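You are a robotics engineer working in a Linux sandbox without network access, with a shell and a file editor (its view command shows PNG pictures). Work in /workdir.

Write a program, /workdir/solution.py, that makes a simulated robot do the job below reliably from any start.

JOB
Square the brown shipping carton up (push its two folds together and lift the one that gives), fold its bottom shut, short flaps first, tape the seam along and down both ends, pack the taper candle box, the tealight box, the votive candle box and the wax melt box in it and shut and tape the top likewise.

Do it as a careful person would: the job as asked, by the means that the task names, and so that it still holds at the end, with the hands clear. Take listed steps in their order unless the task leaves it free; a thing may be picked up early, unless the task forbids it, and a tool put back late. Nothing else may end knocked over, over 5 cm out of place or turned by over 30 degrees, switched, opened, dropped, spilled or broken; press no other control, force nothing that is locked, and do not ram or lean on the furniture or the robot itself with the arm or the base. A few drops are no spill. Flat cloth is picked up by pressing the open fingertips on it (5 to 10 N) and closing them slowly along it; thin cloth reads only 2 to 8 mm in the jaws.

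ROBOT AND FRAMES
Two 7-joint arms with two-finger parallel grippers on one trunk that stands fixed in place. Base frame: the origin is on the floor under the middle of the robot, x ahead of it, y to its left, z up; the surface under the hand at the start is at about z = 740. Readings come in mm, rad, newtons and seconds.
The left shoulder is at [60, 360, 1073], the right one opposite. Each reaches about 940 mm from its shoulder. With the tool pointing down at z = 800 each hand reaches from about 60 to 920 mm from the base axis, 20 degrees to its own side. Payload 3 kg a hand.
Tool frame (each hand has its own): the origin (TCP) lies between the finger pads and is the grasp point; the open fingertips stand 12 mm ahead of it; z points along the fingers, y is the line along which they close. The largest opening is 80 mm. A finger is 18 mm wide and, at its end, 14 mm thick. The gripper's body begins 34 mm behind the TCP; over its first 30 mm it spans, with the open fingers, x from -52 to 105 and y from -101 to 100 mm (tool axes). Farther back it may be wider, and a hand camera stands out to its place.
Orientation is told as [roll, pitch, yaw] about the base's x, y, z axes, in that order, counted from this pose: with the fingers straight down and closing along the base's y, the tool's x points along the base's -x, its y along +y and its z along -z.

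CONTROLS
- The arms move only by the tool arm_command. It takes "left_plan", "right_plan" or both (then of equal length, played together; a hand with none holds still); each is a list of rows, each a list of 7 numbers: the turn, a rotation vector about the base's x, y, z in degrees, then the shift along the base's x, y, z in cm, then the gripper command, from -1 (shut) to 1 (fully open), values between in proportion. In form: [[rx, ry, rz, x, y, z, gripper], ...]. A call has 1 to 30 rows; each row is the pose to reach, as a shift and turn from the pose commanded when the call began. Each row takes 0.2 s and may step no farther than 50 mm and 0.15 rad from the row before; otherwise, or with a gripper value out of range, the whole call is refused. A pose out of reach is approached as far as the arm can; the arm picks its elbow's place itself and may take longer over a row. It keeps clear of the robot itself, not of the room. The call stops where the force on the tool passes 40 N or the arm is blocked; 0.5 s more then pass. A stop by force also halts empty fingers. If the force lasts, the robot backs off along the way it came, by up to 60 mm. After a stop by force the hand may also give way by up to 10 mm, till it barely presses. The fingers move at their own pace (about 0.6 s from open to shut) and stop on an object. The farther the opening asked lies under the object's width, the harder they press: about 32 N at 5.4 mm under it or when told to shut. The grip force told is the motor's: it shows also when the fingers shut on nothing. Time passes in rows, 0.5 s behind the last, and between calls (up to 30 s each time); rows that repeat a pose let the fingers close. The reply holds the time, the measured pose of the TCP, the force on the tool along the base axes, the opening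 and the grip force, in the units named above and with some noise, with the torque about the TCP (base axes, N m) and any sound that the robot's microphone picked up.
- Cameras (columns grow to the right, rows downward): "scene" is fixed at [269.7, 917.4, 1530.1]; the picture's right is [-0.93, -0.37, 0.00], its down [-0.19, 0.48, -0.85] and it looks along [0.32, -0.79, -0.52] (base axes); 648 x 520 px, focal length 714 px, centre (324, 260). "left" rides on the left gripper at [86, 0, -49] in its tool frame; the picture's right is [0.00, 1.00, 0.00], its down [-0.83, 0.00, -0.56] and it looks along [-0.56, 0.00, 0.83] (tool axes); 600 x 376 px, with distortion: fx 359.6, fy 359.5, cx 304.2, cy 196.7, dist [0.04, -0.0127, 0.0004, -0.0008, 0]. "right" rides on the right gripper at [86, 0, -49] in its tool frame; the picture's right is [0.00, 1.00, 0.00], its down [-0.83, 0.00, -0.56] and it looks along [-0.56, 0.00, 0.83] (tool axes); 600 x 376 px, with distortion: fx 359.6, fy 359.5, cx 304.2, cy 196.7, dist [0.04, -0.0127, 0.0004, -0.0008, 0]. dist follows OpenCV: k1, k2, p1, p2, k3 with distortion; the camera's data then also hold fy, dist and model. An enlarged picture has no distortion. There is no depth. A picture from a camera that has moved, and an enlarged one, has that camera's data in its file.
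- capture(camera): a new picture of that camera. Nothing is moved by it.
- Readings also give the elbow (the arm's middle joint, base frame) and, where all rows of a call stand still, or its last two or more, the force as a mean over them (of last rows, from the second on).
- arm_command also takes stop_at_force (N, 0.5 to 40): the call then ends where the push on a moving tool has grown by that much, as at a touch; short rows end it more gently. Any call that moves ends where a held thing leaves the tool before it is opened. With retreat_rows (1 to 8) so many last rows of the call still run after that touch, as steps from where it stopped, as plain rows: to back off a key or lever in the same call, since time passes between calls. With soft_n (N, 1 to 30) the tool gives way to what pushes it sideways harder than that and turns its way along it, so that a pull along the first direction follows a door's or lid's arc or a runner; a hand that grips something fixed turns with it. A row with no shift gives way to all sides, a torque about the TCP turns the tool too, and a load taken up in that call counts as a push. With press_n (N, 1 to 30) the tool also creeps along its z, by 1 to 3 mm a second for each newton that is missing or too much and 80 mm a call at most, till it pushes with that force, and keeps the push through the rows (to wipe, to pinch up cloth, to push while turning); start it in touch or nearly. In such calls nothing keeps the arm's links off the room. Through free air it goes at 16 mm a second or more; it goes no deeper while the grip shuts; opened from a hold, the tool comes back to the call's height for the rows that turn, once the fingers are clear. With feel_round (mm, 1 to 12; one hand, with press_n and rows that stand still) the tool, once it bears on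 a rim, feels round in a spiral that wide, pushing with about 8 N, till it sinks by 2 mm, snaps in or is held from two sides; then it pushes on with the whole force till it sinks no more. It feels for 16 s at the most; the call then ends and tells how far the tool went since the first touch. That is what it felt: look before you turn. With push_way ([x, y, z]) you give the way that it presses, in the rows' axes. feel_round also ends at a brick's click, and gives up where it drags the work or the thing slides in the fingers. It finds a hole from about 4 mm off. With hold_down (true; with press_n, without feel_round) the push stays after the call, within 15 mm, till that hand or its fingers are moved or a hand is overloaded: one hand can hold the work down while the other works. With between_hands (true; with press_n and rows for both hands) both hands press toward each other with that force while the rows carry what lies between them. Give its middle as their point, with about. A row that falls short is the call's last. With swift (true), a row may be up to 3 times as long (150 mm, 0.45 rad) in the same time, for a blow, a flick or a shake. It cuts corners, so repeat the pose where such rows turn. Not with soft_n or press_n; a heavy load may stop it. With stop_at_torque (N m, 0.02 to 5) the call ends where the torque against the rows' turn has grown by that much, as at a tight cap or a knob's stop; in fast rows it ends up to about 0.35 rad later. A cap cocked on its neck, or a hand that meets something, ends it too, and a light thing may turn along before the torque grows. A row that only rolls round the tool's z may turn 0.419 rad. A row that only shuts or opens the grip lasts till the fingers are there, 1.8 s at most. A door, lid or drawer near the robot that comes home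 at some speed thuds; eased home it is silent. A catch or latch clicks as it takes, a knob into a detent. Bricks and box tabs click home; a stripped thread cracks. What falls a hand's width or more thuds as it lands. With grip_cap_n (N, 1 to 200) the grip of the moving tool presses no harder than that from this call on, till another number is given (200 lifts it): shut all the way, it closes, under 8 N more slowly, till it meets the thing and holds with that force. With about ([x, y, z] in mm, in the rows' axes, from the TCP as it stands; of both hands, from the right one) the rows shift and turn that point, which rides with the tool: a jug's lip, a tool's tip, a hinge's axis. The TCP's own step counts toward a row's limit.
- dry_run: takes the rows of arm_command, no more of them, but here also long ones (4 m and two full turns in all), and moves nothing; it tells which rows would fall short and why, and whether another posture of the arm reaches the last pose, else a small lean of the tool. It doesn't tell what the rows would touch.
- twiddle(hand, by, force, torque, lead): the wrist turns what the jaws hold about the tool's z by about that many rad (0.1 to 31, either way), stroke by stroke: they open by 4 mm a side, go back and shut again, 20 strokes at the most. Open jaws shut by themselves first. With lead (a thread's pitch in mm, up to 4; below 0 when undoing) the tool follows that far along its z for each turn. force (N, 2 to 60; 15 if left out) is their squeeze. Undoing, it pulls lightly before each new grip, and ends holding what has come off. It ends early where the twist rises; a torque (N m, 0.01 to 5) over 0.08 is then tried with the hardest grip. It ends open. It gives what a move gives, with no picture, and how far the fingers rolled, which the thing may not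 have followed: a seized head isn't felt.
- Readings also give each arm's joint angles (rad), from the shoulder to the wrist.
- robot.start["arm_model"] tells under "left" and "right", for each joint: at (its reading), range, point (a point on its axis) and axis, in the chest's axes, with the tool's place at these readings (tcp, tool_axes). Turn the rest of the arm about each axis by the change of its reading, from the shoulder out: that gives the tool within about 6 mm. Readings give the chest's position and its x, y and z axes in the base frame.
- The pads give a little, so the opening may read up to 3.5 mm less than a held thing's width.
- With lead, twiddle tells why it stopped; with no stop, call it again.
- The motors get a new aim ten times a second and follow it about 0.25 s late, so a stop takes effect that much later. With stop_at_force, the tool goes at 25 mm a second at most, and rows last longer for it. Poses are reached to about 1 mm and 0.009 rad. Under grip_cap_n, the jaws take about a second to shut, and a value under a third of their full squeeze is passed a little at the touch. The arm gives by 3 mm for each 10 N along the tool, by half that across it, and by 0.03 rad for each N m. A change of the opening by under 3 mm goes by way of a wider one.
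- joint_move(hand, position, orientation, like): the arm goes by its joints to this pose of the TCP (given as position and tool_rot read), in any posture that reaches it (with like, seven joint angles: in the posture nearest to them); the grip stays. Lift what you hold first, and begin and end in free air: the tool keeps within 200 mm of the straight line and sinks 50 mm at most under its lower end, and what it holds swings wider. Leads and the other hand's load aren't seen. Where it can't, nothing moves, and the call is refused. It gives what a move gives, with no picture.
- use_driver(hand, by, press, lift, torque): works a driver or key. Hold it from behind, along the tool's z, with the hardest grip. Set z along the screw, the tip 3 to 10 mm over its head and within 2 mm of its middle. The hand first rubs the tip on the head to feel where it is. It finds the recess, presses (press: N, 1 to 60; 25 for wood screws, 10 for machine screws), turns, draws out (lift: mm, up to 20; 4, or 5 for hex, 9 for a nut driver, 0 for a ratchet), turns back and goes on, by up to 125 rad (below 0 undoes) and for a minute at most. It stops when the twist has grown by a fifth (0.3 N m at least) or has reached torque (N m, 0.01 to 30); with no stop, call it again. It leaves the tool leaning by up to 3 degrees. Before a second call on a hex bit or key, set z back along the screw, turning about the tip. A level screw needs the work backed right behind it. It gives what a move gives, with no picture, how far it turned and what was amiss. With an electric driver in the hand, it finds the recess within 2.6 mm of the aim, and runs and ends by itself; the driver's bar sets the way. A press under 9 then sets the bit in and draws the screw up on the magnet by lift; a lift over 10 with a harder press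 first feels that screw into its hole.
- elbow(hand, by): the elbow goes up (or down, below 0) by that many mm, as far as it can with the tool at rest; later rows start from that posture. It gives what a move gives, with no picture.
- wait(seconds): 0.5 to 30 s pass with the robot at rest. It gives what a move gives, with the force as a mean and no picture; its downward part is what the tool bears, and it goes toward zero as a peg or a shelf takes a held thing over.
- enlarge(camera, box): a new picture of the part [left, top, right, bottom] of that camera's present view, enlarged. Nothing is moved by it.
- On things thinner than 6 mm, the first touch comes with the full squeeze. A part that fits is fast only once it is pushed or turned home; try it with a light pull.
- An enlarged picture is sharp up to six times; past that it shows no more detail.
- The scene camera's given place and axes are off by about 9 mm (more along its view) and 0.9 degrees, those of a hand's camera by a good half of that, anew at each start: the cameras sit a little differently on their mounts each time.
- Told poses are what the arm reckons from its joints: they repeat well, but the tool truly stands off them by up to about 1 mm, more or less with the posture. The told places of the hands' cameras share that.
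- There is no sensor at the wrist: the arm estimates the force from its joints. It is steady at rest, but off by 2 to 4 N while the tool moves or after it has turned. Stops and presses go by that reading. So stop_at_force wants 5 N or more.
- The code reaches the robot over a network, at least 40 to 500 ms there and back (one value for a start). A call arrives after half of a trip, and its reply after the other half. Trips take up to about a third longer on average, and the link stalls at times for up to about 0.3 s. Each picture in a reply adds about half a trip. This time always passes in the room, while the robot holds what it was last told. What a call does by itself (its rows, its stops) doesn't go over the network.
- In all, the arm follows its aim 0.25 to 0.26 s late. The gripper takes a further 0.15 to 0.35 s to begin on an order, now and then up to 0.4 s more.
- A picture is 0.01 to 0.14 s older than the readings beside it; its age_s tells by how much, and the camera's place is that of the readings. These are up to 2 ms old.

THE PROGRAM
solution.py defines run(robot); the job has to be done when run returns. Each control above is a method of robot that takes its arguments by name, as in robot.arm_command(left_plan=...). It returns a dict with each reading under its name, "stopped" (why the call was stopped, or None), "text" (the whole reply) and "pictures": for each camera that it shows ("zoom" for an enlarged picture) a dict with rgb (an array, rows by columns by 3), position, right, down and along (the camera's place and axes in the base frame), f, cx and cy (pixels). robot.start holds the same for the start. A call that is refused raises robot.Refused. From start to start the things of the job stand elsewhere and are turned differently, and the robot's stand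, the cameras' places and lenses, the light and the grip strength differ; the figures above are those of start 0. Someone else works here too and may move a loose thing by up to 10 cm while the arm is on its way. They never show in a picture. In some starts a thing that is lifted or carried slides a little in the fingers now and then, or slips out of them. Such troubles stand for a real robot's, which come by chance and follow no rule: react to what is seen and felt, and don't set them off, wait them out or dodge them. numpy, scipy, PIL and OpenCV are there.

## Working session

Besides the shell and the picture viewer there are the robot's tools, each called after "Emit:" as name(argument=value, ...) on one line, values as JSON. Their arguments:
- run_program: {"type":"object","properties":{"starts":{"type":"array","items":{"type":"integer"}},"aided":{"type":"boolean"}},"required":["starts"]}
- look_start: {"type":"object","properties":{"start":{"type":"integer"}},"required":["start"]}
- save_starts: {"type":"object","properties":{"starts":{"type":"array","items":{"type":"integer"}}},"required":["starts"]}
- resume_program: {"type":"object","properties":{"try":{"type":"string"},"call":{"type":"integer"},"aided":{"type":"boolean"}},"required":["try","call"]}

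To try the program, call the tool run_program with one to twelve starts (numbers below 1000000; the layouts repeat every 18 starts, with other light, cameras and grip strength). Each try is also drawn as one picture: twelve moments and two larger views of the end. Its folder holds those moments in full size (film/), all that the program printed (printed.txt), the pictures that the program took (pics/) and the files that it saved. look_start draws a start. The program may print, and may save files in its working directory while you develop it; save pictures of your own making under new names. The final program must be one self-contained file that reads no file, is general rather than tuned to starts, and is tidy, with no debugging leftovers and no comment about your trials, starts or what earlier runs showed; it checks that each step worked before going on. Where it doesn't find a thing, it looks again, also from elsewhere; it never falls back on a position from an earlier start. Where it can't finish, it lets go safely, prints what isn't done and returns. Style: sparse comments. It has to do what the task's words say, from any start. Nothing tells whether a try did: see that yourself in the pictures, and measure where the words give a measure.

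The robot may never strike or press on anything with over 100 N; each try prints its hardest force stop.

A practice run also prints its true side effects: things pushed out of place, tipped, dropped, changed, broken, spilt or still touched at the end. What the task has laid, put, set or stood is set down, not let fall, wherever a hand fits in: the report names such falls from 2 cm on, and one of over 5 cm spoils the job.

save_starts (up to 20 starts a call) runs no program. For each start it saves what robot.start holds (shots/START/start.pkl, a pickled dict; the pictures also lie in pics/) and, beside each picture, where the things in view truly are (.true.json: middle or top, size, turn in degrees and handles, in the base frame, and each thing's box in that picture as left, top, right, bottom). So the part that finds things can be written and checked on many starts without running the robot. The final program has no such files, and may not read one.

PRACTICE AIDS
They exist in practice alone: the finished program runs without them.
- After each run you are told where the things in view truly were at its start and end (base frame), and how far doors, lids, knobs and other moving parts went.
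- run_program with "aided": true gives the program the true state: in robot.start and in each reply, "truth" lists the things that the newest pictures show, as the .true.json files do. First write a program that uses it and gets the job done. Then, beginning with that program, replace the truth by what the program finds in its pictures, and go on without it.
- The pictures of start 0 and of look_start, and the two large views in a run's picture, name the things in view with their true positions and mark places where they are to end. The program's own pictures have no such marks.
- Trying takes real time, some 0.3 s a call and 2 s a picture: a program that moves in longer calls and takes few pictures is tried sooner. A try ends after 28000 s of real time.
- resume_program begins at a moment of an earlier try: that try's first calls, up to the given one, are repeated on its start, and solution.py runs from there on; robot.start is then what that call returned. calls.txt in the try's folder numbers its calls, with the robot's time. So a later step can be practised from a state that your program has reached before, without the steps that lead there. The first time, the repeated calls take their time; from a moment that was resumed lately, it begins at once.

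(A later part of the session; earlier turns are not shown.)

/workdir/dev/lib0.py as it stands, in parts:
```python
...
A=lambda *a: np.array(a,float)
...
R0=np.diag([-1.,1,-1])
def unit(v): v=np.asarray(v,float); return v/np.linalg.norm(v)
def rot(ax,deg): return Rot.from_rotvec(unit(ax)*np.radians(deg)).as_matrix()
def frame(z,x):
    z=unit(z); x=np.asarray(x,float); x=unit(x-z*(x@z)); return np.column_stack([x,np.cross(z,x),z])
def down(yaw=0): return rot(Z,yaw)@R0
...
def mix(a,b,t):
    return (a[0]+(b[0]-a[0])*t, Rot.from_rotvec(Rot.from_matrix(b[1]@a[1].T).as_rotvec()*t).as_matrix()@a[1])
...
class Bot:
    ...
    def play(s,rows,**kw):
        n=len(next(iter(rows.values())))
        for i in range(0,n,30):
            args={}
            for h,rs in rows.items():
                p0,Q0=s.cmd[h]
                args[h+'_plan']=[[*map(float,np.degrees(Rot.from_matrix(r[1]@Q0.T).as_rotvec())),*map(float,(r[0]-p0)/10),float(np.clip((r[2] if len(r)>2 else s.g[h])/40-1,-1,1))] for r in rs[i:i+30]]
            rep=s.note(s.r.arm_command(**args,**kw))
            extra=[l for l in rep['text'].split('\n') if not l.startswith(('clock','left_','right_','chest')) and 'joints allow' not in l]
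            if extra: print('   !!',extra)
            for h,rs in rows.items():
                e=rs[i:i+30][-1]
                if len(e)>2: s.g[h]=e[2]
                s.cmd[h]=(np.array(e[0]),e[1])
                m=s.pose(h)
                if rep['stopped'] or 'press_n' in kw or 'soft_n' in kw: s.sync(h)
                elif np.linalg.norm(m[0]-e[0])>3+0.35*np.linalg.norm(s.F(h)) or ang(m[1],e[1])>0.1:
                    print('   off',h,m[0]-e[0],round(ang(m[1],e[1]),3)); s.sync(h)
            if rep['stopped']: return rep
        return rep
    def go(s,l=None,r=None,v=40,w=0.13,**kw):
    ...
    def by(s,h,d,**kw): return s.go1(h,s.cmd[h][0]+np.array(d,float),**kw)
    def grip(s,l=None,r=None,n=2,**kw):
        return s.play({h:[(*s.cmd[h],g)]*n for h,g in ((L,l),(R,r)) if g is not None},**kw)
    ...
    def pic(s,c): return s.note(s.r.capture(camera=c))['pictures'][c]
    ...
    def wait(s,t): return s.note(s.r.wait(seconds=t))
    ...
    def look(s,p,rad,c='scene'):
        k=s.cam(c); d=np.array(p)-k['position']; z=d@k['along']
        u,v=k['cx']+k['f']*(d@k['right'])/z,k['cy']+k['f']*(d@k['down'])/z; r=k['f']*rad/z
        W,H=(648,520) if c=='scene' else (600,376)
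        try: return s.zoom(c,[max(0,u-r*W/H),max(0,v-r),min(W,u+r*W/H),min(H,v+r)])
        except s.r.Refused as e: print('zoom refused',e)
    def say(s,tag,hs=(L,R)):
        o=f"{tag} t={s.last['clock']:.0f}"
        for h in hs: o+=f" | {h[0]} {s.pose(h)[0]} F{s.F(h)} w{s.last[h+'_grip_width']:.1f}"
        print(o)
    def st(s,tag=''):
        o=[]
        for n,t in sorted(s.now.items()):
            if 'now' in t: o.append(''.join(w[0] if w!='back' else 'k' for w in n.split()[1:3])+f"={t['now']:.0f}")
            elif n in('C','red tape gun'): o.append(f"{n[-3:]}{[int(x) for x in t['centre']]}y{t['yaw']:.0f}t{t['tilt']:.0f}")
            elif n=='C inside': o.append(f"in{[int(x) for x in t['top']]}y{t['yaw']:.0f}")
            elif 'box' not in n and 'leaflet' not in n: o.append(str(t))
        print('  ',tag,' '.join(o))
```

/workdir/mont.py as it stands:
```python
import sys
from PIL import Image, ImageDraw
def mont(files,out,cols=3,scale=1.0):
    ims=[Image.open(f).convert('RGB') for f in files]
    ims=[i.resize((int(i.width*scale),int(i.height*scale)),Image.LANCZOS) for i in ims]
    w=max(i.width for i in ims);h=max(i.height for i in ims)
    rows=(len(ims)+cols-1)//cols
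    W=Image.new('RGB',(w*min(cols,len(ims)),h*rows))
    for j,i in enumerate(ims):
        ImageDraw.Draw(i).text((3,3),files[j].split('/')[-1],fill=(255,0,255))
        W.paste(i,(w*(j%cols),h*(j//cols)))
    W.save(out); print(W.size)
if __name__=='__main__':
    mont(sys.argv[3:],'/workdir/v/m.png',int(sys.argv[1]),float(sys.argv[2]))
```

View /workdir/v/m.png

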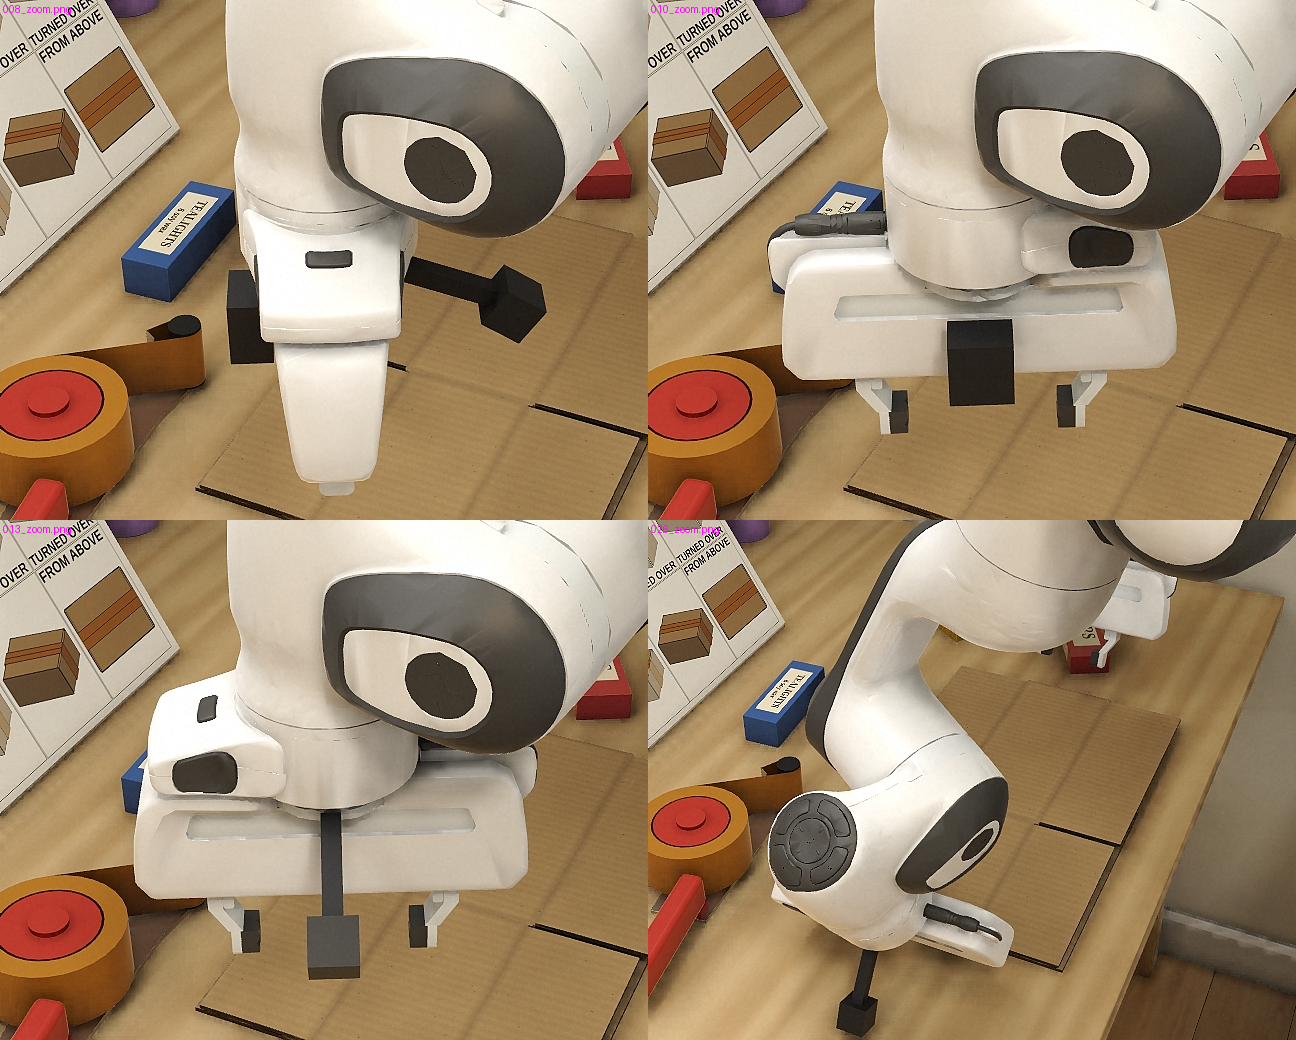

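```bash
cd /workdir; cat > dev/e1.py <<'EOF'
def run(robot):
    b=Bot(robot)
    c=A(530,105,740); u=-Y; 
    b.go(l=(A(740,250,980),rot(Y,25)@down(0)),r=(A(560,-250,1000),down(0)))
    b.pic(L); b.look(A(790,150,790),50,L)
    QL=frame(rot(X,-35)@-Z,Y); QR=frame(rot(X,30)@-Z,-Y)
    b.grip(50,50)
    tl=c-u*135+Z*7; tr=c+u*305+Z*6
    pl=tl-12*QL[:,2]; pr=tr-12*QR[:,2]
    b.go(l=(pl+Z*100,QL),r=(pr+Z*100,QR))
    b.go(l=pl,r=pr,v=15)
    b.pic('scene')
    b.go(l=pl+u*7,r=pr-u*7,v=2)
    b.go(r=pr-u*30,v=1,stop_at_force=12); b.say('press'); b.st()
    pr=b.cmd[R][0]-u*3
    for a in (5,10,20,30,45,60,75,90,100,110,120):
        t=np.radians(a)
        b.go(r=pr+170*(u*(np.cos(t)-1)+Z*(np.sin(t)-0.035)),v=6); b.say(a); b.st()
        if a in(20,60,90): b.look(c+Z*80,250)
    for a in (110,100,90,80,70,50):
        t=np.radians(a)
        b.go(r=pr+170*(u*(np.cos(t)-1)+Z*(np.sin(t)-0.035)),v=6);  b.st(a)
    b.wait(10); b.st()
    b.wait(30); b.st()
    b.look(c+Z*80,250)
EOF
./b dev/e1.py
```

```text
(no output)
```

Emit:
run_program(starts=[4], aided=true)

```text
start 4: the program ran to its end; ended at 93 s after 32 calls; force stops 1, the hardest at 40 N; side effects: order carton left is still touched; picture: runs/004_start4/film.png
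truly, at the start (base frame, mm): brown shipping carton middle [530.0, 105.0, 742.0], turned -90.0 degrees; taper candle box middle [564.0, -319.0, 753.0], turned 118.0 degrees; brown shipping carton inside top [485.0, 105.0, 828.0], turned -90.0 degrees; tealight box middle [818.0, -17.0, 757.0], turned 93.0 degrees; votive candle box middle [725.0, -66.0, 761.0], turned -173.0 degrees; wax melt box middle [702.0, -293.0, 754.0], turned 58.0 degrees; brown shipping carton left wall middle [530.0, 140.0, 749.0], turned to 2.0 degrees (shut 90.0, open 0.0); brown shipping carton left bottom flap middle [440.0, 140.0, 749.0], turned to 0.0 degrees (shut 90.0, open 0.0); brown shipping carton front bottom flap middle [436.0, 105.0, 742.0], turned to 0.0 degrees (shut 90.0, open 0.0); brown shipping carton left top flap middle [620.0, 140.0, 749.0], turned to 0.0 degrees (shut 90.0, open 0.0); brown shipping carton front top flap middle [624.0, 105.0, 742.0], turned to 0.0 degrees (shut 90.0, open 0.0); brown shipping carton back wall middle [530.0, -65.0, 752.0], turned to 178.0 degrees (shut 90.0, open 0.0); brown shipping carton back bottom flap middle [436.0, -65.0, 752.0], turned to 0.0 degrees (shut 90.0, open 0.0); red tape gun middle [754.0, 271.0, 769.0], turned -80.0 degrees; brown shipping carton back top flap middle [624.0, -65.0, 752.0], turned to 0.0 degrees (shut 90.0, open 0.0); brown shipping carton right top flap middle [620.0, -100.0, 745.0], turned to -0.0 degrees (shut 90.0, open 0.0)
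truly, at the end (base frame, mm): brown shipping carton middle [532.0, 113.0, 742.0], turned -91.0 degrees; taper candle box middle [565.0, -287.0, 753.0], turned 119.0 degrees; brown shipping carton inside top [488.0, 113.0, 828.0], turned -91.0 degrees; tealight box middle [818.0, -17.0, 757.0], turned 93.0 degrees; votive candle box middle [725.0, -66.0, 761.0], turned -173.0 degrees; brown shipping carton left wall middle [533.0, 148.0, 749.0], turned to 2.0 degrees (shut 90.0, open 0.0); brown shipping carton left bottom flap middle [443.0, 149.0, 749.0], turned to 0.0 degrees (shut 90.0, open 0.0); brown shipping carton left top flap middle [623.0, 146.0, 749.0], turned to 0.0 degrees (shut 90.0, open 0.0); brown shipping carton back wall middle [530.0, -57.0, 752.0], turned to 178.0 degrees (shut 90.0, open 0.0); brown shipping carton front bottom flap middle [438.0, 114.0, 742.0], turned to 0.0 degrees (shut 90.0, open 0.0); brown shipping carton front top flap middle [626.0, 111.0, 742.0], turned to 0.0 degrees (shut 90.0, open 0.0); brown shipping carton back top flap middle [623.0, -59.0, 752.0], turned to 0.0 degrees (shut 90.0, open 0.0); brown shipping carton back bottom flap middle [436.0, -56.0, 752.0], turned to 0.0 degrees (shut 90.0, open 0.0); red tape gun middle [754.0, 271.0, 769.0], turned -80.0 degrees
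truly, parts that move: brown shipping carton left wall turns from 90 (shut) to 0 (open) degrees: 2 at the start, 2 to 2 on the way, 2 at the end; brown shipping carton left bottom flap turns from 90 (shut) to 0 (open) degrees: 0 at the start, 0 to 0 on the way, 0 at the end; brown shipping carton front bottom flap turns from 90 (shut) to 0 (open) degrees: 0 at the start, 0 to 0 on the way, 0 at the end; brown shipping carton left top flap turns from 90 (shut) to 0 (open) degrees: 0 at the start, 0 to 0 on the way, 0 at the end; brown shipping carton front top flap turns from 90 (shut) to 0 (open) degrees: 0 at the start, 0 to 0 on the way, 0 at the end; brown shipping carton back wall turns from 90 (shut) to 0 (open) degrees: 178 at the start, 178 to 178 on the way, 178 at the end; brown shipping carton back bottom flap turns from 90 (shut) to 0 (open) degrees: 0 at the start, 0 to 0 on the way, 0 at the end; brown shipping carton back top flap turns from 90 (shut) to 0 (open) degrees: 0 at the start, 0 to 0 on the way, 0 at the end
 769]y-80t0
   !! ['stops so far: 1, the hardest at 40 N']
75 t=33 | l [530.3 239.5 757.3] F[0.4 2.  1.2] w50.0 | r [533.4 -53.1 922.7] F[ 1.3 -0.7 -2.4] w50.0
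    C[532, 113, 742]y-91t0 kb=0 kt=0 kw=178 fb=0 ft=-0 lb=0 lt=0 lw=2 rt=-0 gun[754, 271, 769]y-80t0
   !! ['stops so far: 1, the hardest at 40 N']
90 t=35 | l [530.3 239.5 757.3] F[-0.4  1.4  0.2] w50.0 | r [533.2  -9.1 928.7] F[ 1.1 -1.2 -0.5] w50.0
    C[532, 113, 742]y-91t0 kb=0 kt=0 kw=178 fb=0 ft=-0 lb=0 lt=0 lw=2 rt=-0 gun[754, 271, 769]y-80t0
   !! ['stops so far: 1, the hardest at 40 N']
100 t=37 | l [530.3 239.6 757.3] F[-0.9  1.9  0.5] w50.0 | r [533.7  20.1 925.6] F[ 0.8 -0.7 -1. ] w50.0
    C[532, 113, 742]y-91t0 kb=0 kt=0 kw=178 fb=0 ft=-0 lb=0 lt=0 lw=2 rt=-0 gun[754, 271, 769]y-80t0
   !! ['stops so far: 1, the hardest at 40 N']
110 t=38 | l [530.3 239.5 757.3] F[-1.   2.6  0.5] w50.0 | r [533.2  49.2 918.2] F[ 1.5 -0.7 -1.2] w50.0
    C[532, 113, 742]y-91t0 kb=0 kt=0 kw=178 fb=0 ft=-0 lb=0 lt=0 lw=2 rt=-0 gun[754, 271, 769]y-80t0
   !! ['stops so far: 1, the hardest at 40 N']
120 t=40 | l [530.3 239.5 757.3] F[-0.7  2.   0.3] w50.0 | r [533.2  75.7 905.5] F[ 1.8 -0.2 -0.7] w50.0
    C[532, 113, 742]y-91t0 kb=0 kt=0 kw=178 fb=0 ft=-0 lb=0 lt=0 lw=2 rt=-0 gun[754, 271, 769]y-80t0
   !! ['stops so far: 1, the hardest at 40 N']
   110 C[532, 113, 742]y-91t0 kb=0 kt=0 kw=178 fb=0 ft=0 lb=0 lt=0 lw=2 rt=-0 gun[754, 271, 769]y-80t0
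   !! ['stops so far: 1, the hardest at 40 N']
   100 C[532, 113, 742]y-91t0 kb=0 kt=0 kw=178 fb=0 ft=0 lb=0 lt=0 lw=2 rt=-0 gun[754, 271, 769]y-80t0
   !! ['stops so far: 1, the hardest at 40 N']
   90 C[532, 113, 742]y-91t0 kb=0 kt=0 kw=178 fb=0 ft=0 in[488, 114, 828]y-91 lb=0 lt=0 lw=2 rt=-0 gun[754, 271, 769]y-80t0
   !! ['stops so far: 1, the hardest at 40 N']
   80 C[532, 113, 742]y-91t0 kb=0 kt=0 kw=178 fb=0 ft=0 in[488, 114, 828]y-91 lb=0 lt=0 lw=2 rt=-0 gun[754, 271, 769]y-80t0
   !! ['stops so far: 1, the hardest at 40 N']
   70 C[532, 113, 742]y-91t0 kb=0 kt=0 kw=178 fb=0 ft=0 in[488, 113, 828]y-91 lb=0 lt=0 lw=2 rt=-0 gun[754, 271, 769]y-80t0
   !! ['stops so far: 1, the hardest at 40 N']
   50 C[532, 113, 742]y-91t0 kb=0 kt=0 kw=178 fb=0 ft=0 in[488, 113, 828]y-91 lb=0 lt=0 lw=2 rt=-0 gun[754, 271, 769]y-80t0
    C[532, 113, 742]y-91t0 kb=0 kt=0 kw=178 fb=0 ft=0 in[488, 113, 828]y-91 lb=0 lt=0 lw=2 rt=-0 gun[754, 271, 769]y-80t0
    C[532, 113, 742]y-91t0 kb=0 kt=0 kw=178 fb=0 ft=0 in[488, 113, 828]y-91 lb=0 lt=0 lw=2 rt=-0 gun[754, 271, 769]y-80t0
```

```bash
cd /workdir; sed -i "s/and 'joints allow' not in l\]/and 'joints allow' not in l and 'stops so far' not in l]/" dev/lib0.py; grep -v "stops so far\|kb=" runs/004_start4/printed.txt | head -6; grep '!!' runs/004_start4/printed.txt | head -3; cat runs/004_start4/calls.txt | head -14 | tr '\n' ';'; python3 mont.py 3 1 $(ls runs/004_start4/pics/*.png | sed -n '4p;5p;7p')
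```

```text
   off right [ 3.1 -6.3  7.9] 0.058
press t=19 | l [530.2 239.9 757.6] F[-0.6  3.8  1.4] w50.0 | r [ 533.1 -182.3  764.3] F[-0.1 -9.5 19.4] w50.0
   off right [-1.3  3.4 -5.2] 0.033
5 t=20 | l [530.3 239.4 757.5] F[-0.3  2.8  0.6] w50.0 | r [ 531.8 -175.3  768. ] F[ 1.1 -3.5  5.1] w50.0
   off right [-1.9  2.7 -3. ] 0.029
10 t=22 | l [530.3 239.6 757.4] F[-1.1  2.9 -0.2] w50.0 | r [ 531.2 -174.   784.9] F[ 1.7  0.4 -1.9] w50.0
   !! ['stops so far: 1, the hardest at 40 N', 'stopped in row 7 (right hand): the force on the tool passed its limit at 40 N (the readings are from after the stop); the commanded pose is now the measured one']
   !! ['stops so far: 1, the hardest at 40 N']
   !! ['stops so far: 1, the hardest at 40 N']
1 3.0 s arm_command;2 3.1 s capture;3 3.4 s enlarge;4 5.6 s arm_command;5 9.4 s arm_command;6 11.5 s arm_command;7 11.7 s capture;8 14.2 s arm_command;9 19.4 s arm_command;10 20.5 s arm_command;11 21.9 s arm_command;12 23.8 s arm_command;13 23.9 s enlarge;14 25.7 s arm_command;(1944, 520)
```

View /workdir/v/m.png

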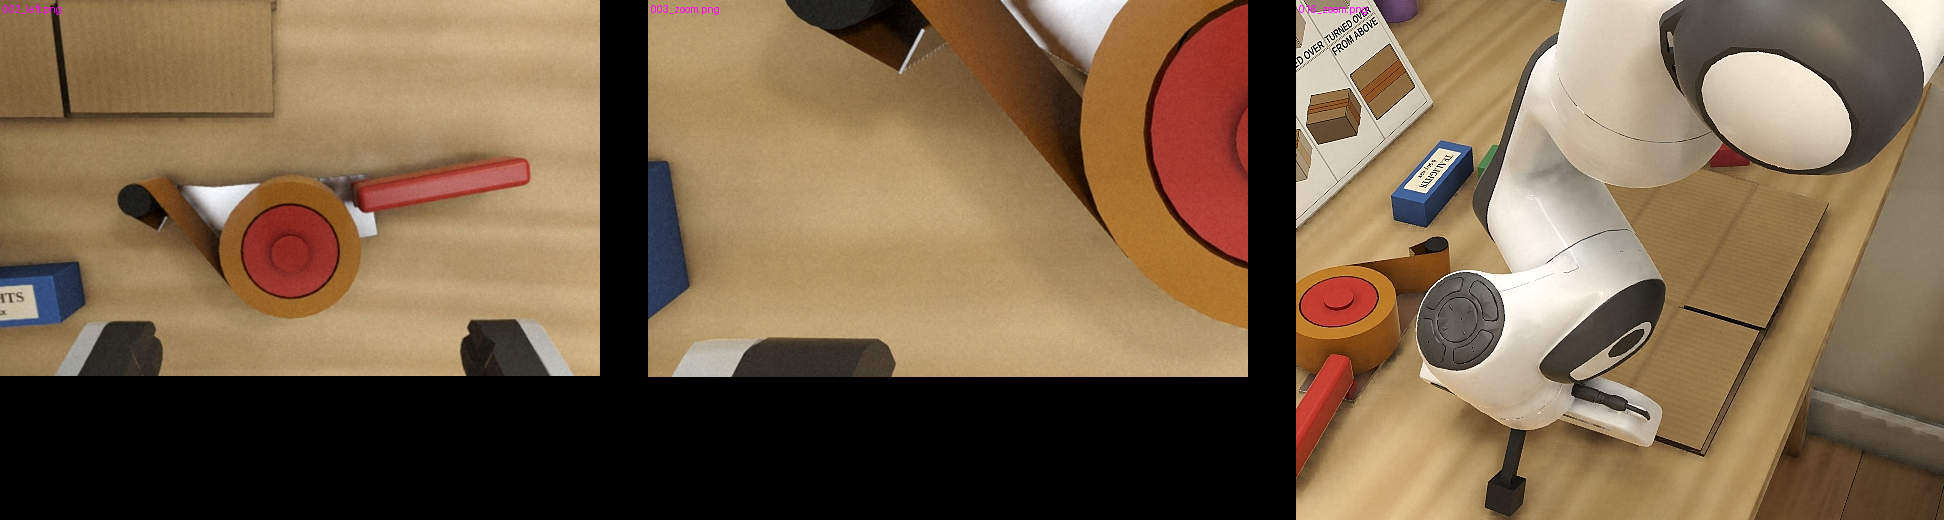

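```bash
cd /workdir; sed -i 's/QR=frame(rot(X,30)@-Z,-Y)/QR=frame(rot(X,25)@-Z,Y)/; /b.pic(L)/d; /740,250,980/d' dev/e1.py; python3 - <<'EOF'
s=open('/workdir/dev/lib0.py').read()
s=s.replace("""        print('  ',tag,' '.join(o))""","""        o=[x.replace('=-0','=0') for x in o]; old=getattr(s,'told',[]); s.told=o
        print('  ',tag,' '.join(x for x in o if x not in old))""")
open('/workdir/dev/lib0.py','w').write(s)
EOF
./b dev/e1.py
```

```text
(no output)
```

Emit:
run_program(starts=[4], aided=true)

```text
start 4: the program ran to its end; ended at 86 s after 29 calls; force stops 0; side effects: order carton left is still touched; picture: runs/005_start4/film.png
truly, at the start (base frame, mm): brown shipping carton middle [530.0, 105.0, 742.0], turned -90.0 degrees; taper candle box middle [564.0, -319.0, 753.0], turned 118.0 degrees; brown shipping carton inside top [485.0, 105.0, 828.0], turned -90.0 degrees; tealight box middle [818.0, -17.0, 757.0], turned 93.0 degrees; votive candle box middle [725.0, -66.0, 761.0], turned -173.0 degrees; wax melt box middle [702.0, -293.0, 754.0], turned 58.0 degrees; brown shipping carton left wall middle [530.0, 140.0, 749.0], turned to 2.0 degrees (shut 90.0, open 0.0); brown shipping carton left bottom flap middle [440.0, 140.0, 749.0], turned to 0.0 degrees (shut 90.0, open 0.0); brown shipping carton front bottom flap middle [436.0, 105.0, 742.0], turned to 0.0 degrees (shut 90.0, open 0.0); brown shipping carton left top flap middle [620.0, 140.0, 749.0], turned to 0.0 degrees (shut 90.0, open 0.0); brown shipping carton front top flap middle [624.0, 105.0, 742.0], turned to 0.0 degrees (shut 90.0, open 0.0); brown shipping carton back wall middle [530.0, -65.0, 752.0], turned to 178.0 degrees (shut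 90.0, open 0.0); brown shipping carton back bottom flap middle [436.0, -65.0, 752.0], turned to 0.0 degrees (shut 90.0, open 0.0); red tape gun middle [754.0, 271.0, 769.0], turned -80.0 degrees; brown shipping carton back top flap middle [624.0, -65.0, 752.0], turned to 0.0 degrees (shut 90.0, open 0.0); brown shipping carton right top flap middle [620.0, -100.0, 745.0], turned to -0.0 degrees (shut 90.0, open 0.0)
truly, at the end (base frame, mm): brown shipping carton middle [530.0, 120.0, 742.0], turned -90.0 degrees; taper candle box middle [564.0, -319.0, 753.0], turned 118.0 degrees; brown shipping carton inside top [485.0, 120.0, 828.0], turned -90.0 degrees; tealight box middle [818.0, -17.0, 757.0], turned 93.0 degrees; votive candle box middle [725.0, -66.0, 761.0], turned -173.0 degrees; wax melt box middle [702.0, -293.0, 754.0], turned 58.0 degrees; brown shipping carton left wall middle [530.0, 155.0, 749.0], turned to 2.0 degrees (shut 90.0, open 0.0); brown shipping carton left top flap middle [620.0, 156.0, 749.0], turned to 0.0 degrees (shut 90.0, open 0.0); brown shipping carton left bottom flap middle [440.0, 155.0, 749.0], turned to 0.0 degrees (shut 90.0, open 0.0); brown shipping carton back wall middle [530.0, -50.0, 752.0], turned to 178.0 degrees (shut 90.0, open 0.0); brown shipping carton front top flap middle [624.0, 121.0, 742.0], turned to 0.0 degrees (shut 90.0, open 0.0); brown shipping carton front bottom flap middle [436.0, 120.0, 742.0], turned to 0.0 degrees (shut 90.0, open 0.0); brown shipping carton back bottom flap middle [437.0, -50.0, 752.0], turned to 0.0 degrees (shut 90.0, open 0.0); brown shipping carton back top flap middle [624.0, -49.0, 752.0], turned to 0.0 degrees (shut 90.0, open 0.0); red tape gun middle [754.0, 271.0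, 769.0], turned -80.0 degrees
truly, parts that move: brown shipping carton left wall turns from 90 (shut) to 0 (open) degrees: 2 at the start, 2 to 2 on the way, 2 at the end; brown shipping carton left bottom flap turns from 90 (shut) to 0 (open) degrees: 0 at the start, 0 to 0 on the way, 0 at the end; brown shipping carton front bottom flap turns from 90 (shut) to 0 (open) degrees: 0 at the start, 0 to 0 on the way, 0 at the end; brown shipping carton left top flap turns from 90 (shut) to 0 (open) degrees: 0 at the start, 0 to 0 on the way, 0 at the end; brown shipping carton front top flap turns from 90 (shut) to 0 (open) degrees: 0 at the start, 0 to 0 on the way, 0 at the end; brown shipping carton back wall turns from 90 (shut) to 0 (open) degrees: 178 at the start, 178 to 178 on the way, 178 at the end; brown shipping carton back bottom flap turns from 90 (shut) to 0 (open) degrees: 0 at the start, 0 to 0 on the way, 0 at the end; brown shipping carton back top flap turns from 90 (shut) to 0 (open) degrees: 0 at the start, 0 to 0 on the way, 0 at the end
   !! ["stopped in row 23 (right hand): the force on the tool changed by as much as was asked; the commanded pose now lies on the row's line, as far along as the tool got"]
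press t=14 | l [530.7 244.5 758.7] F[-0.3  2.4  1.7] w50.0 | r [ 530.7 -182.1  757.4] F[ 0.  -1.1  1.9] w50.0
    C[530, 120, 742]y-90t0 kb=0 kt=0 kw=178 fb=0 ft=0 in[485, 120, 828]y-90 lb=0 lt=0 lw=2 rt=0 gun[754, 271, 769]y-80t0
5 t=15 | l [530.7 244.7 758.8] F[-0.4  1.6  1.5] w50.0 | r [ 530.  -178.3  765.5] F[-0.2 -0.2  0.3] w50.0
    C[530, 121, 742]y-90t0 in[485, 121, 828]y-90
10 t=16 | l [530.7 244.6 758.8] F[-0.1  1.5  1.4] w50.0 | r [ 529.5 -176.7  780.4] F[ 0.8 -1.  -1.2] w50.0
    
20 t=18 | l [530.7 244.6 758.8] F[-0.3  1.6  1.8] w50.0 | r [ 529.8 -169.   808.7] F[0.8 0.1 0.6] w50.0
    
30 t=19 | l [530.7 244.6 758.8] F[-0.9  1.8  2.4] w50.0 | r [ 529.9 -156.4  835.8] F[ 0.9  1.5 -0.3] w50.0
    
45 t=22 | l [530.7 244.6 758.8] F[-1.2  2.5  1.2] w50.0 | r [ 530.3 -129.8  871.4] F[ 0.8 -0.7  0.5] w50.0
    
60 t=24 | l [530.7 244.5 758.8] F[-0.2  2.3  2.1] w50.0 | r [529.8 -94.5 898.7] F[-0.2 -0.6 -0.7] w50.0
    
75 t=26 | l [530.7 244.5 758.8] F[-1.2  2.2  2.7] w50.0 | r [530.1 -53.7 915. ] F[ 1.1 -0.8 -0.1] w50.0
    in[485, 120, 828]y-90
90 t=29 | l [530.7 244.5 758.8] F[-0.7  2.7  2.8] w50.0 | r [529.9  -9.3 920.8] F[-0.4 -0.4  0. ] w50.0
    
100 t=30 | l [530.7 244.5 758.8] F[0.1 2.2 2.8] w50.0 | r [529.8  20.4 918.4] F[ 0.9 -1.8  0.6] w50.0
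    
110 t=32 | l [530.7 244.5 758.8] F[0.1 1.7 2.7] w50.0 | r [530.   48.8 910.6] F[ 0.6 -1.   1.4] w50.0
    
120 t=34 | l [530.7 244.5 758.8] F[0.  2.  1.7] w50.0 | r [530.3  75.5 897.6] F[ 0.5 -1.3  0.9] w50.0
    
   110 
   100 C[530, 120, 742]y-90t0
   90 
   80 
   70 
   50
```

```bash
cd /workdir; cat > dev/e1.py <<'EOF'
def run(robot):
    b=Bot(robot)
    c=A(530,105,740); u=-Y; 
    QL=frame(-Z,Y); QR=frame(rot(X,10)@-Z,Y)
    b.grip(50,50)
    tl=c-u*142+Z*1; tr=c+u*310+Z*3
    pl=tl-12*QL[:,2]; pr=tr-12*QR[:,2]
    b.go(l=[(pl+Z*100,QL),pl+Z*10],r=[(pr+Z*100,QR),pr+Z*10])
    b.go(l=pl-Z*10,v=1,stop_at_force=6); b.say('table')
    b.go(r=pr-Z*10,v=1,stop_at_force=6); b.say('table')
    b.go(l=pl,r=pr,v=15)
    b.pic('scene')
    b.go(l=pl+u*10,r=pr-u*7,v=2); b.st()
    b.go(r=pr-u*30,v=1,stop_at_force=10); b.say('press'); b.st()
    pr=b.cmd[R][0]-u*3
    for a in (5,10,20,35,60,75,90,100,110,120):
        t=np.radians(a)
        if a==60:
            Q=frame(rot(X,-45)@-Z,-X)
            b.go(l=[pl-u*70+Z*30,(pl-u*70+Z*30,frame(-Z,-X))]); b.st('free'); b.grip(l=0)
            b.go(l=[(pl-u*70+Z*60,Q),c-u*145+Z*60])
        b.go(r=pr+170*(u*(np.cos(t)-1)+Z*(np.sin(t)-0.035)),v=6); b.say(a); b.st()
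        if a in(35,): b.look(c+Z*80,250); break
    b.go(l=pl-u*50+Z*10); b.st('left off')
    b.by(R,u*50,v=5); b.st('right off')
    b.wait(10); b.st()
EOF
./b dev/e1.py
```

```text
(no output)
```

Emit:
run_program(starts=[4], aided=true)

```text
start 4: the program ran to its end; ended at 40 s after 16 calls; force stops 0; side effects: none; picture: runs/006_start4/film.png
truly, at the start (base frame, mm): brown shipping carton middle [530.0, 105.0, 742.0], turned -90.0 degrees; taper candle box middle [564.0, -319.0, 753.0], turned 118.0 degrees; brown shipping carton inside top [485.0, 105.0, 828.0], turned -90.0 degrees; tealight box middle [818.0, -17.0, 757.0], turned 93.0 degrees; votive candle box middle [725.0, -66.0, 761.0], turned -173.0 degrees; wax melt box middle [702.0, -293.0, 754.0], turned 58.0 degrees; brown shipping carton left wall middle [530.0, 140.0, 749.0], turned to 2.0 degrees (shut 90.0, open 0.0); brown shipping carton left bottom flap middle [440.0, 140.0, 749.0], turned to 0.0 degrees (shut 90.0, open 0.0); brown shipping carton front bottom flap middle [436.0, 105.0, 742.0], turned to 0.0 degrees (shut 90.0, open 0.0); brown shipping carton left top flap middle [620.0, 140.0, 749.0], turned to 0.0 degrees (shut 90.0, open 0.0); brown shipping carton front top flap middle [624.0, 105.0, 742.0], turned to 0.0 degrees (shut 90.0, open 0.0); brown shipping carton back wall middle [530.0, -65.0, 752.0], turned to 178.0 degrees (shut 90.0, open 0.0); brown shipping carton back bottom flap middle [436.0, -65.0, 752.0], turned to 0.0 degrees (shut 90.0, open 0.0); red tape gun middle [754.0, 271.0, 769.0], turned -80.0 degrees; brown shipping carton back top flap middle [624.0, -65.0, 752.0], turned to 0.0 degrees (shut 90.0, open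 0.0); brown shipping carton right top flap middle [620.0, -100.0, 745.0], turned to -0.0 degrees (shut 90.0, open 0.0)
truly, at the end (base frame, mm): brown shipping carton middle [529.0, 136.0, 742.0], turned -90.0 degrees; taper candle box middle [564.0, -319.0, 753.0], turned 118.0 degrees; brown shipping carton inside top [485.0, 136.0, 828.0], turned -90.0 degrees; tealight box middle [818.0, -17.0, 757.0], turned 93.0 degrees; votive candle box middle [725.0, -66.0, 761.0], turned -173.0 degrees; wax melt box middle [702.0, -293.0, 754.0], turned 58.0 degrees; brown shipping carton left wall middle [529.0, 171.0, 749.0], turned to 2.1 degrees (shut 90.0, open 0.0); brown shipping carton left top flap middle [619.0, 171.0, 749.0], turned to 0.0 degrees (shut 90.0, open 0.0); brown shipping carton left bottom flap middle [439.0, 171.0, 749.0], turned to 0.0 degrees (shut 90.0, open 0.0); brown shipping carton front top flap middle [623.0, 135.0, 742.0], turned to 0.0 degrees (shut 90.0, open 0.0); brown shipping carton front bottom flap middle [435.0, 136.0, 742.0], turned to 0.1 degrees (shut 90.0, open 0.0); brown shipping carton right bottom flap middle [438.0, -69.0, 745.0], turned to -0.0 degrees (shut 90.0, open 0.0); brown shipping carton back wall middle [528.0, -34.0, 752.0], turned to 177.9 degrees (shut 90.0, open 0.0); brown shipping carton back top flap middle [622.0, -34.0, 752.0], turned to 0.0 degrees (shut 90.0, open 0.0); brown shipping carton back bottom flap middle [435.0, -34.0, 752.0], turned to 0.0 degrees (shut 90.0, open 0.0); red tape gun middle [754.0, 271.0, 769.0], turned -80.0 degrees
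truly, parts that move: brown shipping carton left wall turns from 90 (shut) to 0 (open) degrees: 2 at the start, 2 to 33.2 on the way, 2.1 at the end; brown shipping carton left bottom flap turns from 90 (shut) to 0 (open) degrees: 0 at the start, 0 to 0 on the way, 0 at the end; brown shipping carton front bottom flap turns from 90 (shut) to 0 (open) degrees: 0 at the start, 0 to 0.1 on the way, 0.1 at the end; brown shipping carton left top flap turns from 90 (shut) to 0 (open) degrees: 0 at the start, 0 to 0 on the way, 0 at the end; brown shipping carton front top flap turns from 90 (shut) to 0 (open) degrees: 0 at the start, 0 to 0 on the way, 0 at the end; brown shipping carton back wall turns from 90 (shut) to 0 (open) degrees: 178 at the start, 146.8 to 178 on the way, 177.9 at the end; brown shipping carton back bottom flap turns from 90 (shut) to 0 (open) degrees: 0 at the start, 0 to 0 on the way, 0 at the end; brown shipping carton back top flap turns from 90 (shut) to 0 (open) degrees: 0 at the start, 0 to 0 on the way, 0 at the end
   !! ["stopped in row 14 (left hand): the force on the tool changed by as much as was asked; the commanded pose now lies on the row's line, as far along as the tool got"]
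table t=9 | l [530.6 246.8 751.9] F[-0.2 -0.2  0.6] w50.0 | r [ 530.3 -206.7  764.9] F[-1.5  0.4  0.5] w50.0
   !! ["stopped in row 13 (right hand): the force on the tool changed by as much as was asked; the commanded pose now lies on the row's line, as far along as the tool got"]
table t=12 | l [530.4 247.7 752.1] F[ 0.1 -1.5  0.2] w50.0 | r [ 530.3 -206.9  753.9] F[-0.8 -0.7  2.6] w50.0
    C[530, 105, 742]y-90t0 kb=0 kt=0 kw=178 fb=0 ft=0 in[485, 105, 828]y-90 lb=0 lt=0 lw=2 rt=0 gun[754, 271, 769]y-80t0
   !! ["stopped in row 18 (right hand): the force on the tool changed by as much as was asked; the commanded pose now lies on the row's line, as far along as the tool got"]
press t=19 | l [529.7 241.6 753.2] F[-0.1  0.7  0.7] w50.0 | r [ 530.1 -187.6  754.9] F[ 0.1 -0.9 -0.5] w50.0
    C[530, 112, 742]y-90t0 in[485, 112, 828]y-90
5 t=20 | l [529.6 242.8 753.1] F[0.1 4.1 0.5] w50.0 | r [ 530.  -186.   763.4] F[ 0.3 -5.  -1.5] w50.0
    C[530, 114, 743]y-90t0 in[486, 115, 829]y-90
10 t=21 | l [529.7 243.7 753.2] F[0.1 6.5 0.2] w50.0 | r [ 530.3 -184.7  777.6] F[ 0.2 -6.4 -0.6] w50.0
    C[530, 115, 747]y-90t2 in[486, 118, 833]y-90
20 t=23 | l [529.6 245.1 753.3] F[0.  9.4 0. ] w50.0 | r [ 530.5 -177.3  806.6] F[ 1.3 -8.4 -0.6] w50.0
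    C[530, 116, 744]y-90t1 kw=164 in[486, 117, 831]y-90 lw=16
35 t=25 | l [529.4 245.3 753.1] F[0.4 9.7 0.6] w50.0 | r [ 530.4 -157.2  847.5] F[-0.3 -9.2  2.2] w50.0
    C[530, 115, 742]y-90t0 kw=147 in[486, 115, 828]y-90 lw=33
   off left [-0.6  3.7  0.6] 0.003
   left off C[529, 136, 742]y-90t0 kw=178 in[485, 136, 828]y-90 lw=2 rb=0
   right off
```

```bash
cd /workdir
cat > dev/e2.py <<'EOF'
def run(robot):
    b=Bot(robot)
    c=A(530,20,740)
    def hold(sg,fold,tilt,w,depth):
        Q=rot(X,-sg*tilt)@R0
        return (fold-Q@A(0,sg*w/2,12-depth),Q,w)
    def both(half,z,tilt,w,depth):
        return [hold(sg,c+Y*sg*half+Z*z,tilt,w,depth) for sg in (1,-1)]
    def go(*a,**kw):
        l,r=both(*a); b.go(l=l[:2],r=r[:2],**kw)
    go(220,100,10,80,0); go(220,3.5,10,80,0,v=15); b.say('down'); b.pic('scene'); b.st()
    go(205,3.5,10,80,0,v=3); b.say('touch'); b.st()
    go(202,3.5,10,80,0,v=1); b.say('touch'); b.st()
    go(200,20,15,80,0,v=3); b.say('lift'); b.st()
    go(200,80,30,80,0,v=8); b.say('lift'); b.st(); b.look(c+Z*80,250); b.pic(L)
    go(198,160,45,80,2,v=8); b.say('lift'); b.st(); b.look(c+Z*160,250); b.pic(L); b.pic(R)
EOF
./b dev/e2.py
```

```text
(no output)
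```

Emit:
run_program(starts=[4], aided=true)

```text
start 4: the program ran to its end; ended at 16 s after 13 calls; force stops 0; side effects: order carton is still touched; order carton right is still touched; order carton left is still touched; picture: runs/007_start4/film.png
truly, at the start (base frame, mm): brown shipping carton middle [530.0, 105.0, 742.0], turned -90.0 degrees; taper candle box middle [564.0, -319.0, 753.0], turned 118.0 degrees; brown shipping carton inside top [485.0, 105.0, 828.0], turned -90.0 degrees; tealight box middle [818.0, -17.0, 757.0], turned 93.0 degrees; votive candle box middle [725.0, -66.0, 761.0], turned -173.0 degrees; wax melt box middle [702.0, -293.0, 754.0], turned 58.0 degrees; brown shipping carton left wall middle [530.0, 140.0, 749.0], turned to 2.0 degrees (shut 90.0, open 0.0); brown shipping carton left bottom flap middle [440.0, 140.0, 749.0], turned to 0.0 degrees (shut 90.0, open 0.0); brown shipping carton front bottom flap middle [436.0, 105.0, 742.0], turned to 0.0 degrees (shut 90.0, open 0.0); brown shipping carton left top flap middle [620.0, 140.0, 749.0], turned to 0.0 degrees (shut 90.0, open 0.0); brown shipping carton front top flap middle [624.0, 105.0, 742.0], turned to 0.0 degrees (shut 90.0, open 0.0); brown shipping carton back wall middle [530.0, -65.0, 752.0], turned to 178.0 degrees (shut 90.0, open 0.0); brown shipping carton back bottom flap middle [436.0, -65.0, 752.0], turned to 0.0 degrees (shut 90.0, open 0.0); red tape gun middle [754.0, 271.0, 769.0], turned -80.0 degrees; brown shipping carton back top flap middle [624.0, -65.0, 752.0], turned to 0.0 degrees (shut 90.0, open 0.0); brown shipping carton right top flap middle [620.0, -100.0, 745.0], turned to -0.0 degrees (shut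 90.0, open 0.0)
truly, at the end (base frame, mm): brown shipping carton middle [530.0, 99.0, 899.0], turned -90.0 degrees; tealight box middle [818.0, -17.0, 757.0], turned 93.0 degrees; brown shipping carton right wall middle [531.0, -106.0, 908.0], turned to 2.1 degrees (shut 90.0, open 0.0); brown shipping carton left wall middle [530.0, 134.0, 905.0], turned to 2.1 degrees (shut 90.0, open 0.0); brown shipping carton back wall middle [531.0, -70.0, 914.0], turned to 177.9 degrees (shut 90.0, open 0.0); brown shipping carton right bottom flap middle [441.0, -106.0, 908.0], turned to -0.0 degrees (shut 90.0, open 0.0); brown shipping carton left bottom flap middle [440.0, 134.0, 905.0], turned to 0.0 degrees (shut 90.0, open 0.0); brown shipping carton left top flap middle [620.0, 134.0, 905.0], turned to 0.0 degrees (shut 90.0, open 0.0); brown shipping carton back bottom flap middle [437.0, -71.0, 914.0], turned to 0.0 degrees (shut 90.0, open 0.0); brown shipping carton back top flap middle [624.0, -70.0, 914.0], turned to 0.0 degrees (shut 90.0, open 0.0); brown shipping carton front bottom flap middle [437.0, 99.0, 899.0], turned to -0.0 degrees (shut 90.0, open 0.0); brown shipping carton front top flap middle [624.0, 99.0, 899.0], turned to -0.0 degrees (shut 90.0, open 0.0); red tape gun middle [754.0, 271.0, 769.0], turned -80.0 degrees
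truly, parts that move: brown shipping carton left wall turns from 90 (shut) to 0 (open) degrees: 2 at the start, 2 to 2.1 on the way, 2.1 at the end; brown shipping carton left bottom flap turns from 90 (shut) to 0 (open) degrees: 0 at the start, 0 to 0 on the way, 0 at the end; brown shipping carton front bottom flap turns from 90 (shut) to 0 (open) degrees: 0 at the start, 0 to 0 on the way, -0 at the end; brown shipping carton left top flap turns from 90 (shut) to 0 (open) degrees: 0 at the start, 0 to 0 on the way, 0 at the end; brown shipping carton front top flap turns from 90 (shut) to 0 (open) degrees: 0 at the start, 0 to 0 on the way, -0 at the end; brown shipping carton back wall turns from 90 (shut) to 0 (open) degrees: 178 at the start, 177.9 to 178 on the way, 177.9 at the end; brown shipping carton back bottom flap turns from 90 (shut) to 0 (open) degrees: 0 at the start, 0 to 0 on the way, 0 at the end; brown shipping carton back top flap turns from 90 (shut) to 0 (open) degrees: 0 at the start, 0 to 0 on the way, 0 at the end
down t=4 | l [529.8 203.2 762.3] F[ 0.6 -0.9  0.9] w79.9 | r [ 529.7 -163.   762.4] F[-1.5 -1.   0. ] w79.9
    C[530, 105, 742]y-90t0 kb=0 kt=0 kw=178 fb=0 ft=0 in[485, 105, 828]y-90 lb=0 lt=0 lw=2 rt=0 gun[754, 271, 769]y-80t0
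touch t=6 | l [530.7 188.  762.8] F[1.5 0.  0.6] w79.9 | r [ 529.7 -147.5  761.9] F[-1.  -1.3 -0.2] w79.9
    
touch t=7 | l [530.2 187.2 762.6] F[ 0.8  5.6 -0.4] w79.9 | r [ 529.9 -146.5  762. ] F[-1.  -6.4 -0.1] w79.9
    in[486, 105, 829]y-90
lift t=9 | l [529.8 188.6 781.4] F[0.3 9.5 1.2] w79.9 | r [ 530.8 -148.1  781.5] F[-1.  -9.2 -2.3] w79.9
    C[530, 105, 758]y-90t0 in[485, 105, 844]y-90
lift t=12 | l [530.3 194.5 850. ] F[1.1 7.1 0.1] w79.9 | r [ 530.3 -154.6  850.2] F[-1.9 -8.9 -1.6] w79.9
    C[531, 104, 818]y-90t0 in[486, 104, 905]y-90
lift t=15 | l [529.8 198.4 935.4] F[2.1 3.6 0.8] w79.9 | r [ 530.2 -158.3  935.6] F[-1.  -5.5 -3.4] w79.9
    C[530, 99, 899]y-90t1
```

```bash
cd /workdir; python3 mont.py 3 0.9 $(ls runs/007_start4/pics/*.png | tail -3)
```

```text
(1749, 468)
```

View /workdir/v/m.png

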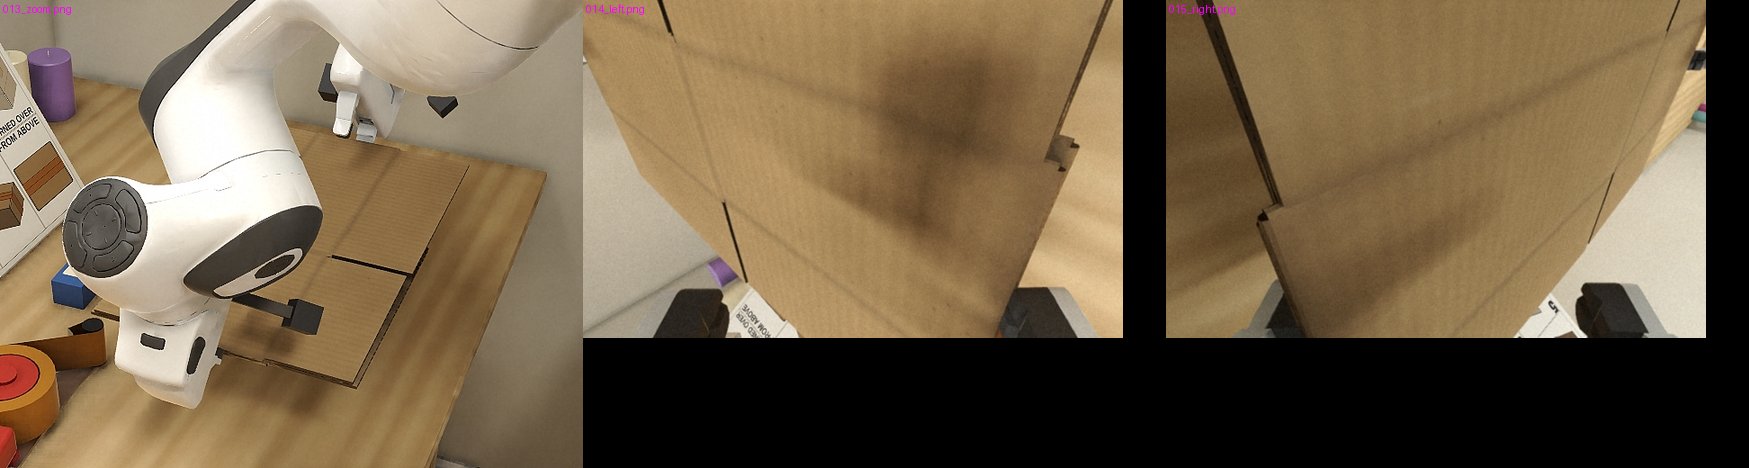

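```bash
cd /workdir; cat > dev/sq.py <<'EOF'
def nest(c,a,slo,sup):
    t=np.radians(a); d=np.sqrt(240**2+170**2+2*240*170*np.cos(t))
    b2=np.arcsin(170*np.sin(t)/d); b1=t-b2
    out=[]
    for sg,up,lo in((1,b1,b2),(-1,b2,b1)):
        i=-sg*Y; k=c-i*d/2
        pu=k+sup*(i*np.cos(up)+Z*np.sin(up))+3*(Z*np.cos(up)-i*np.sin(up))
        pl=k+slo*(i*np.cos(lo)-Z*np.sin(lo))+3*(-Z*np.cos(lo)-i*np.sin(lo))
        y=unit(pl-pu)*sg; Q=np.column_stack([-X,y,np.cross(-X,y)])
        out.append(((pu+pl)/2-12*Q[:,2],Q,min(80,np.linalg.norm(pu-pl))))
    return out
def sweep(b,c,p,q,n):
    rows=[nest(c,*(np.array(p)+(np.array(q)-p)*(j+1)/n)) for j in range(n)]
    b.play({L:[r[0] for r in rows],R:[r[1] for r in rows]})
EOF
cat > dev/e3.py <<'EOF'
def run(robot):
    b=Bot(robot)
    c=A(530,20,905)
    b.pic('scene')
    b.go(l=b.cmd[L][0]-Y*12,r=b.cmd[R][0]+Y*12,v=2); b.say('sq'); b.st()
    l,r=nest(c,45,8,40); print(l[0],l[1][:,2],l[2],r[0],r[1][:,2],r[2])
    n=15
    b.play({h:[(*mix(b.cmd[h],t,(j+1)/n),80+(t[2]-80)*(j+1)/n) for j in range(n)] for h,t in((L,l),(R,r))}); b.say(45); b.st()
    p=(45,8,40)
    for q in [(60,20,38),(75,30,38),(90,36,38),(75,36,38),(65,36,38),(55,36,38),(90,36,38),(110,36,38),(130,36,38),(120,36,38),(110,36,38),(100,36,38)]:
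        sweep(b,c,p,q,int(abs(q[0]-p[0])/2)); p=q; b.say(q[0]); b.st()
        if q[0] in(90,130): b.look(c,250)
EOF
./b dev/sq.py dev/e3.py
```

```text
(no output)
```

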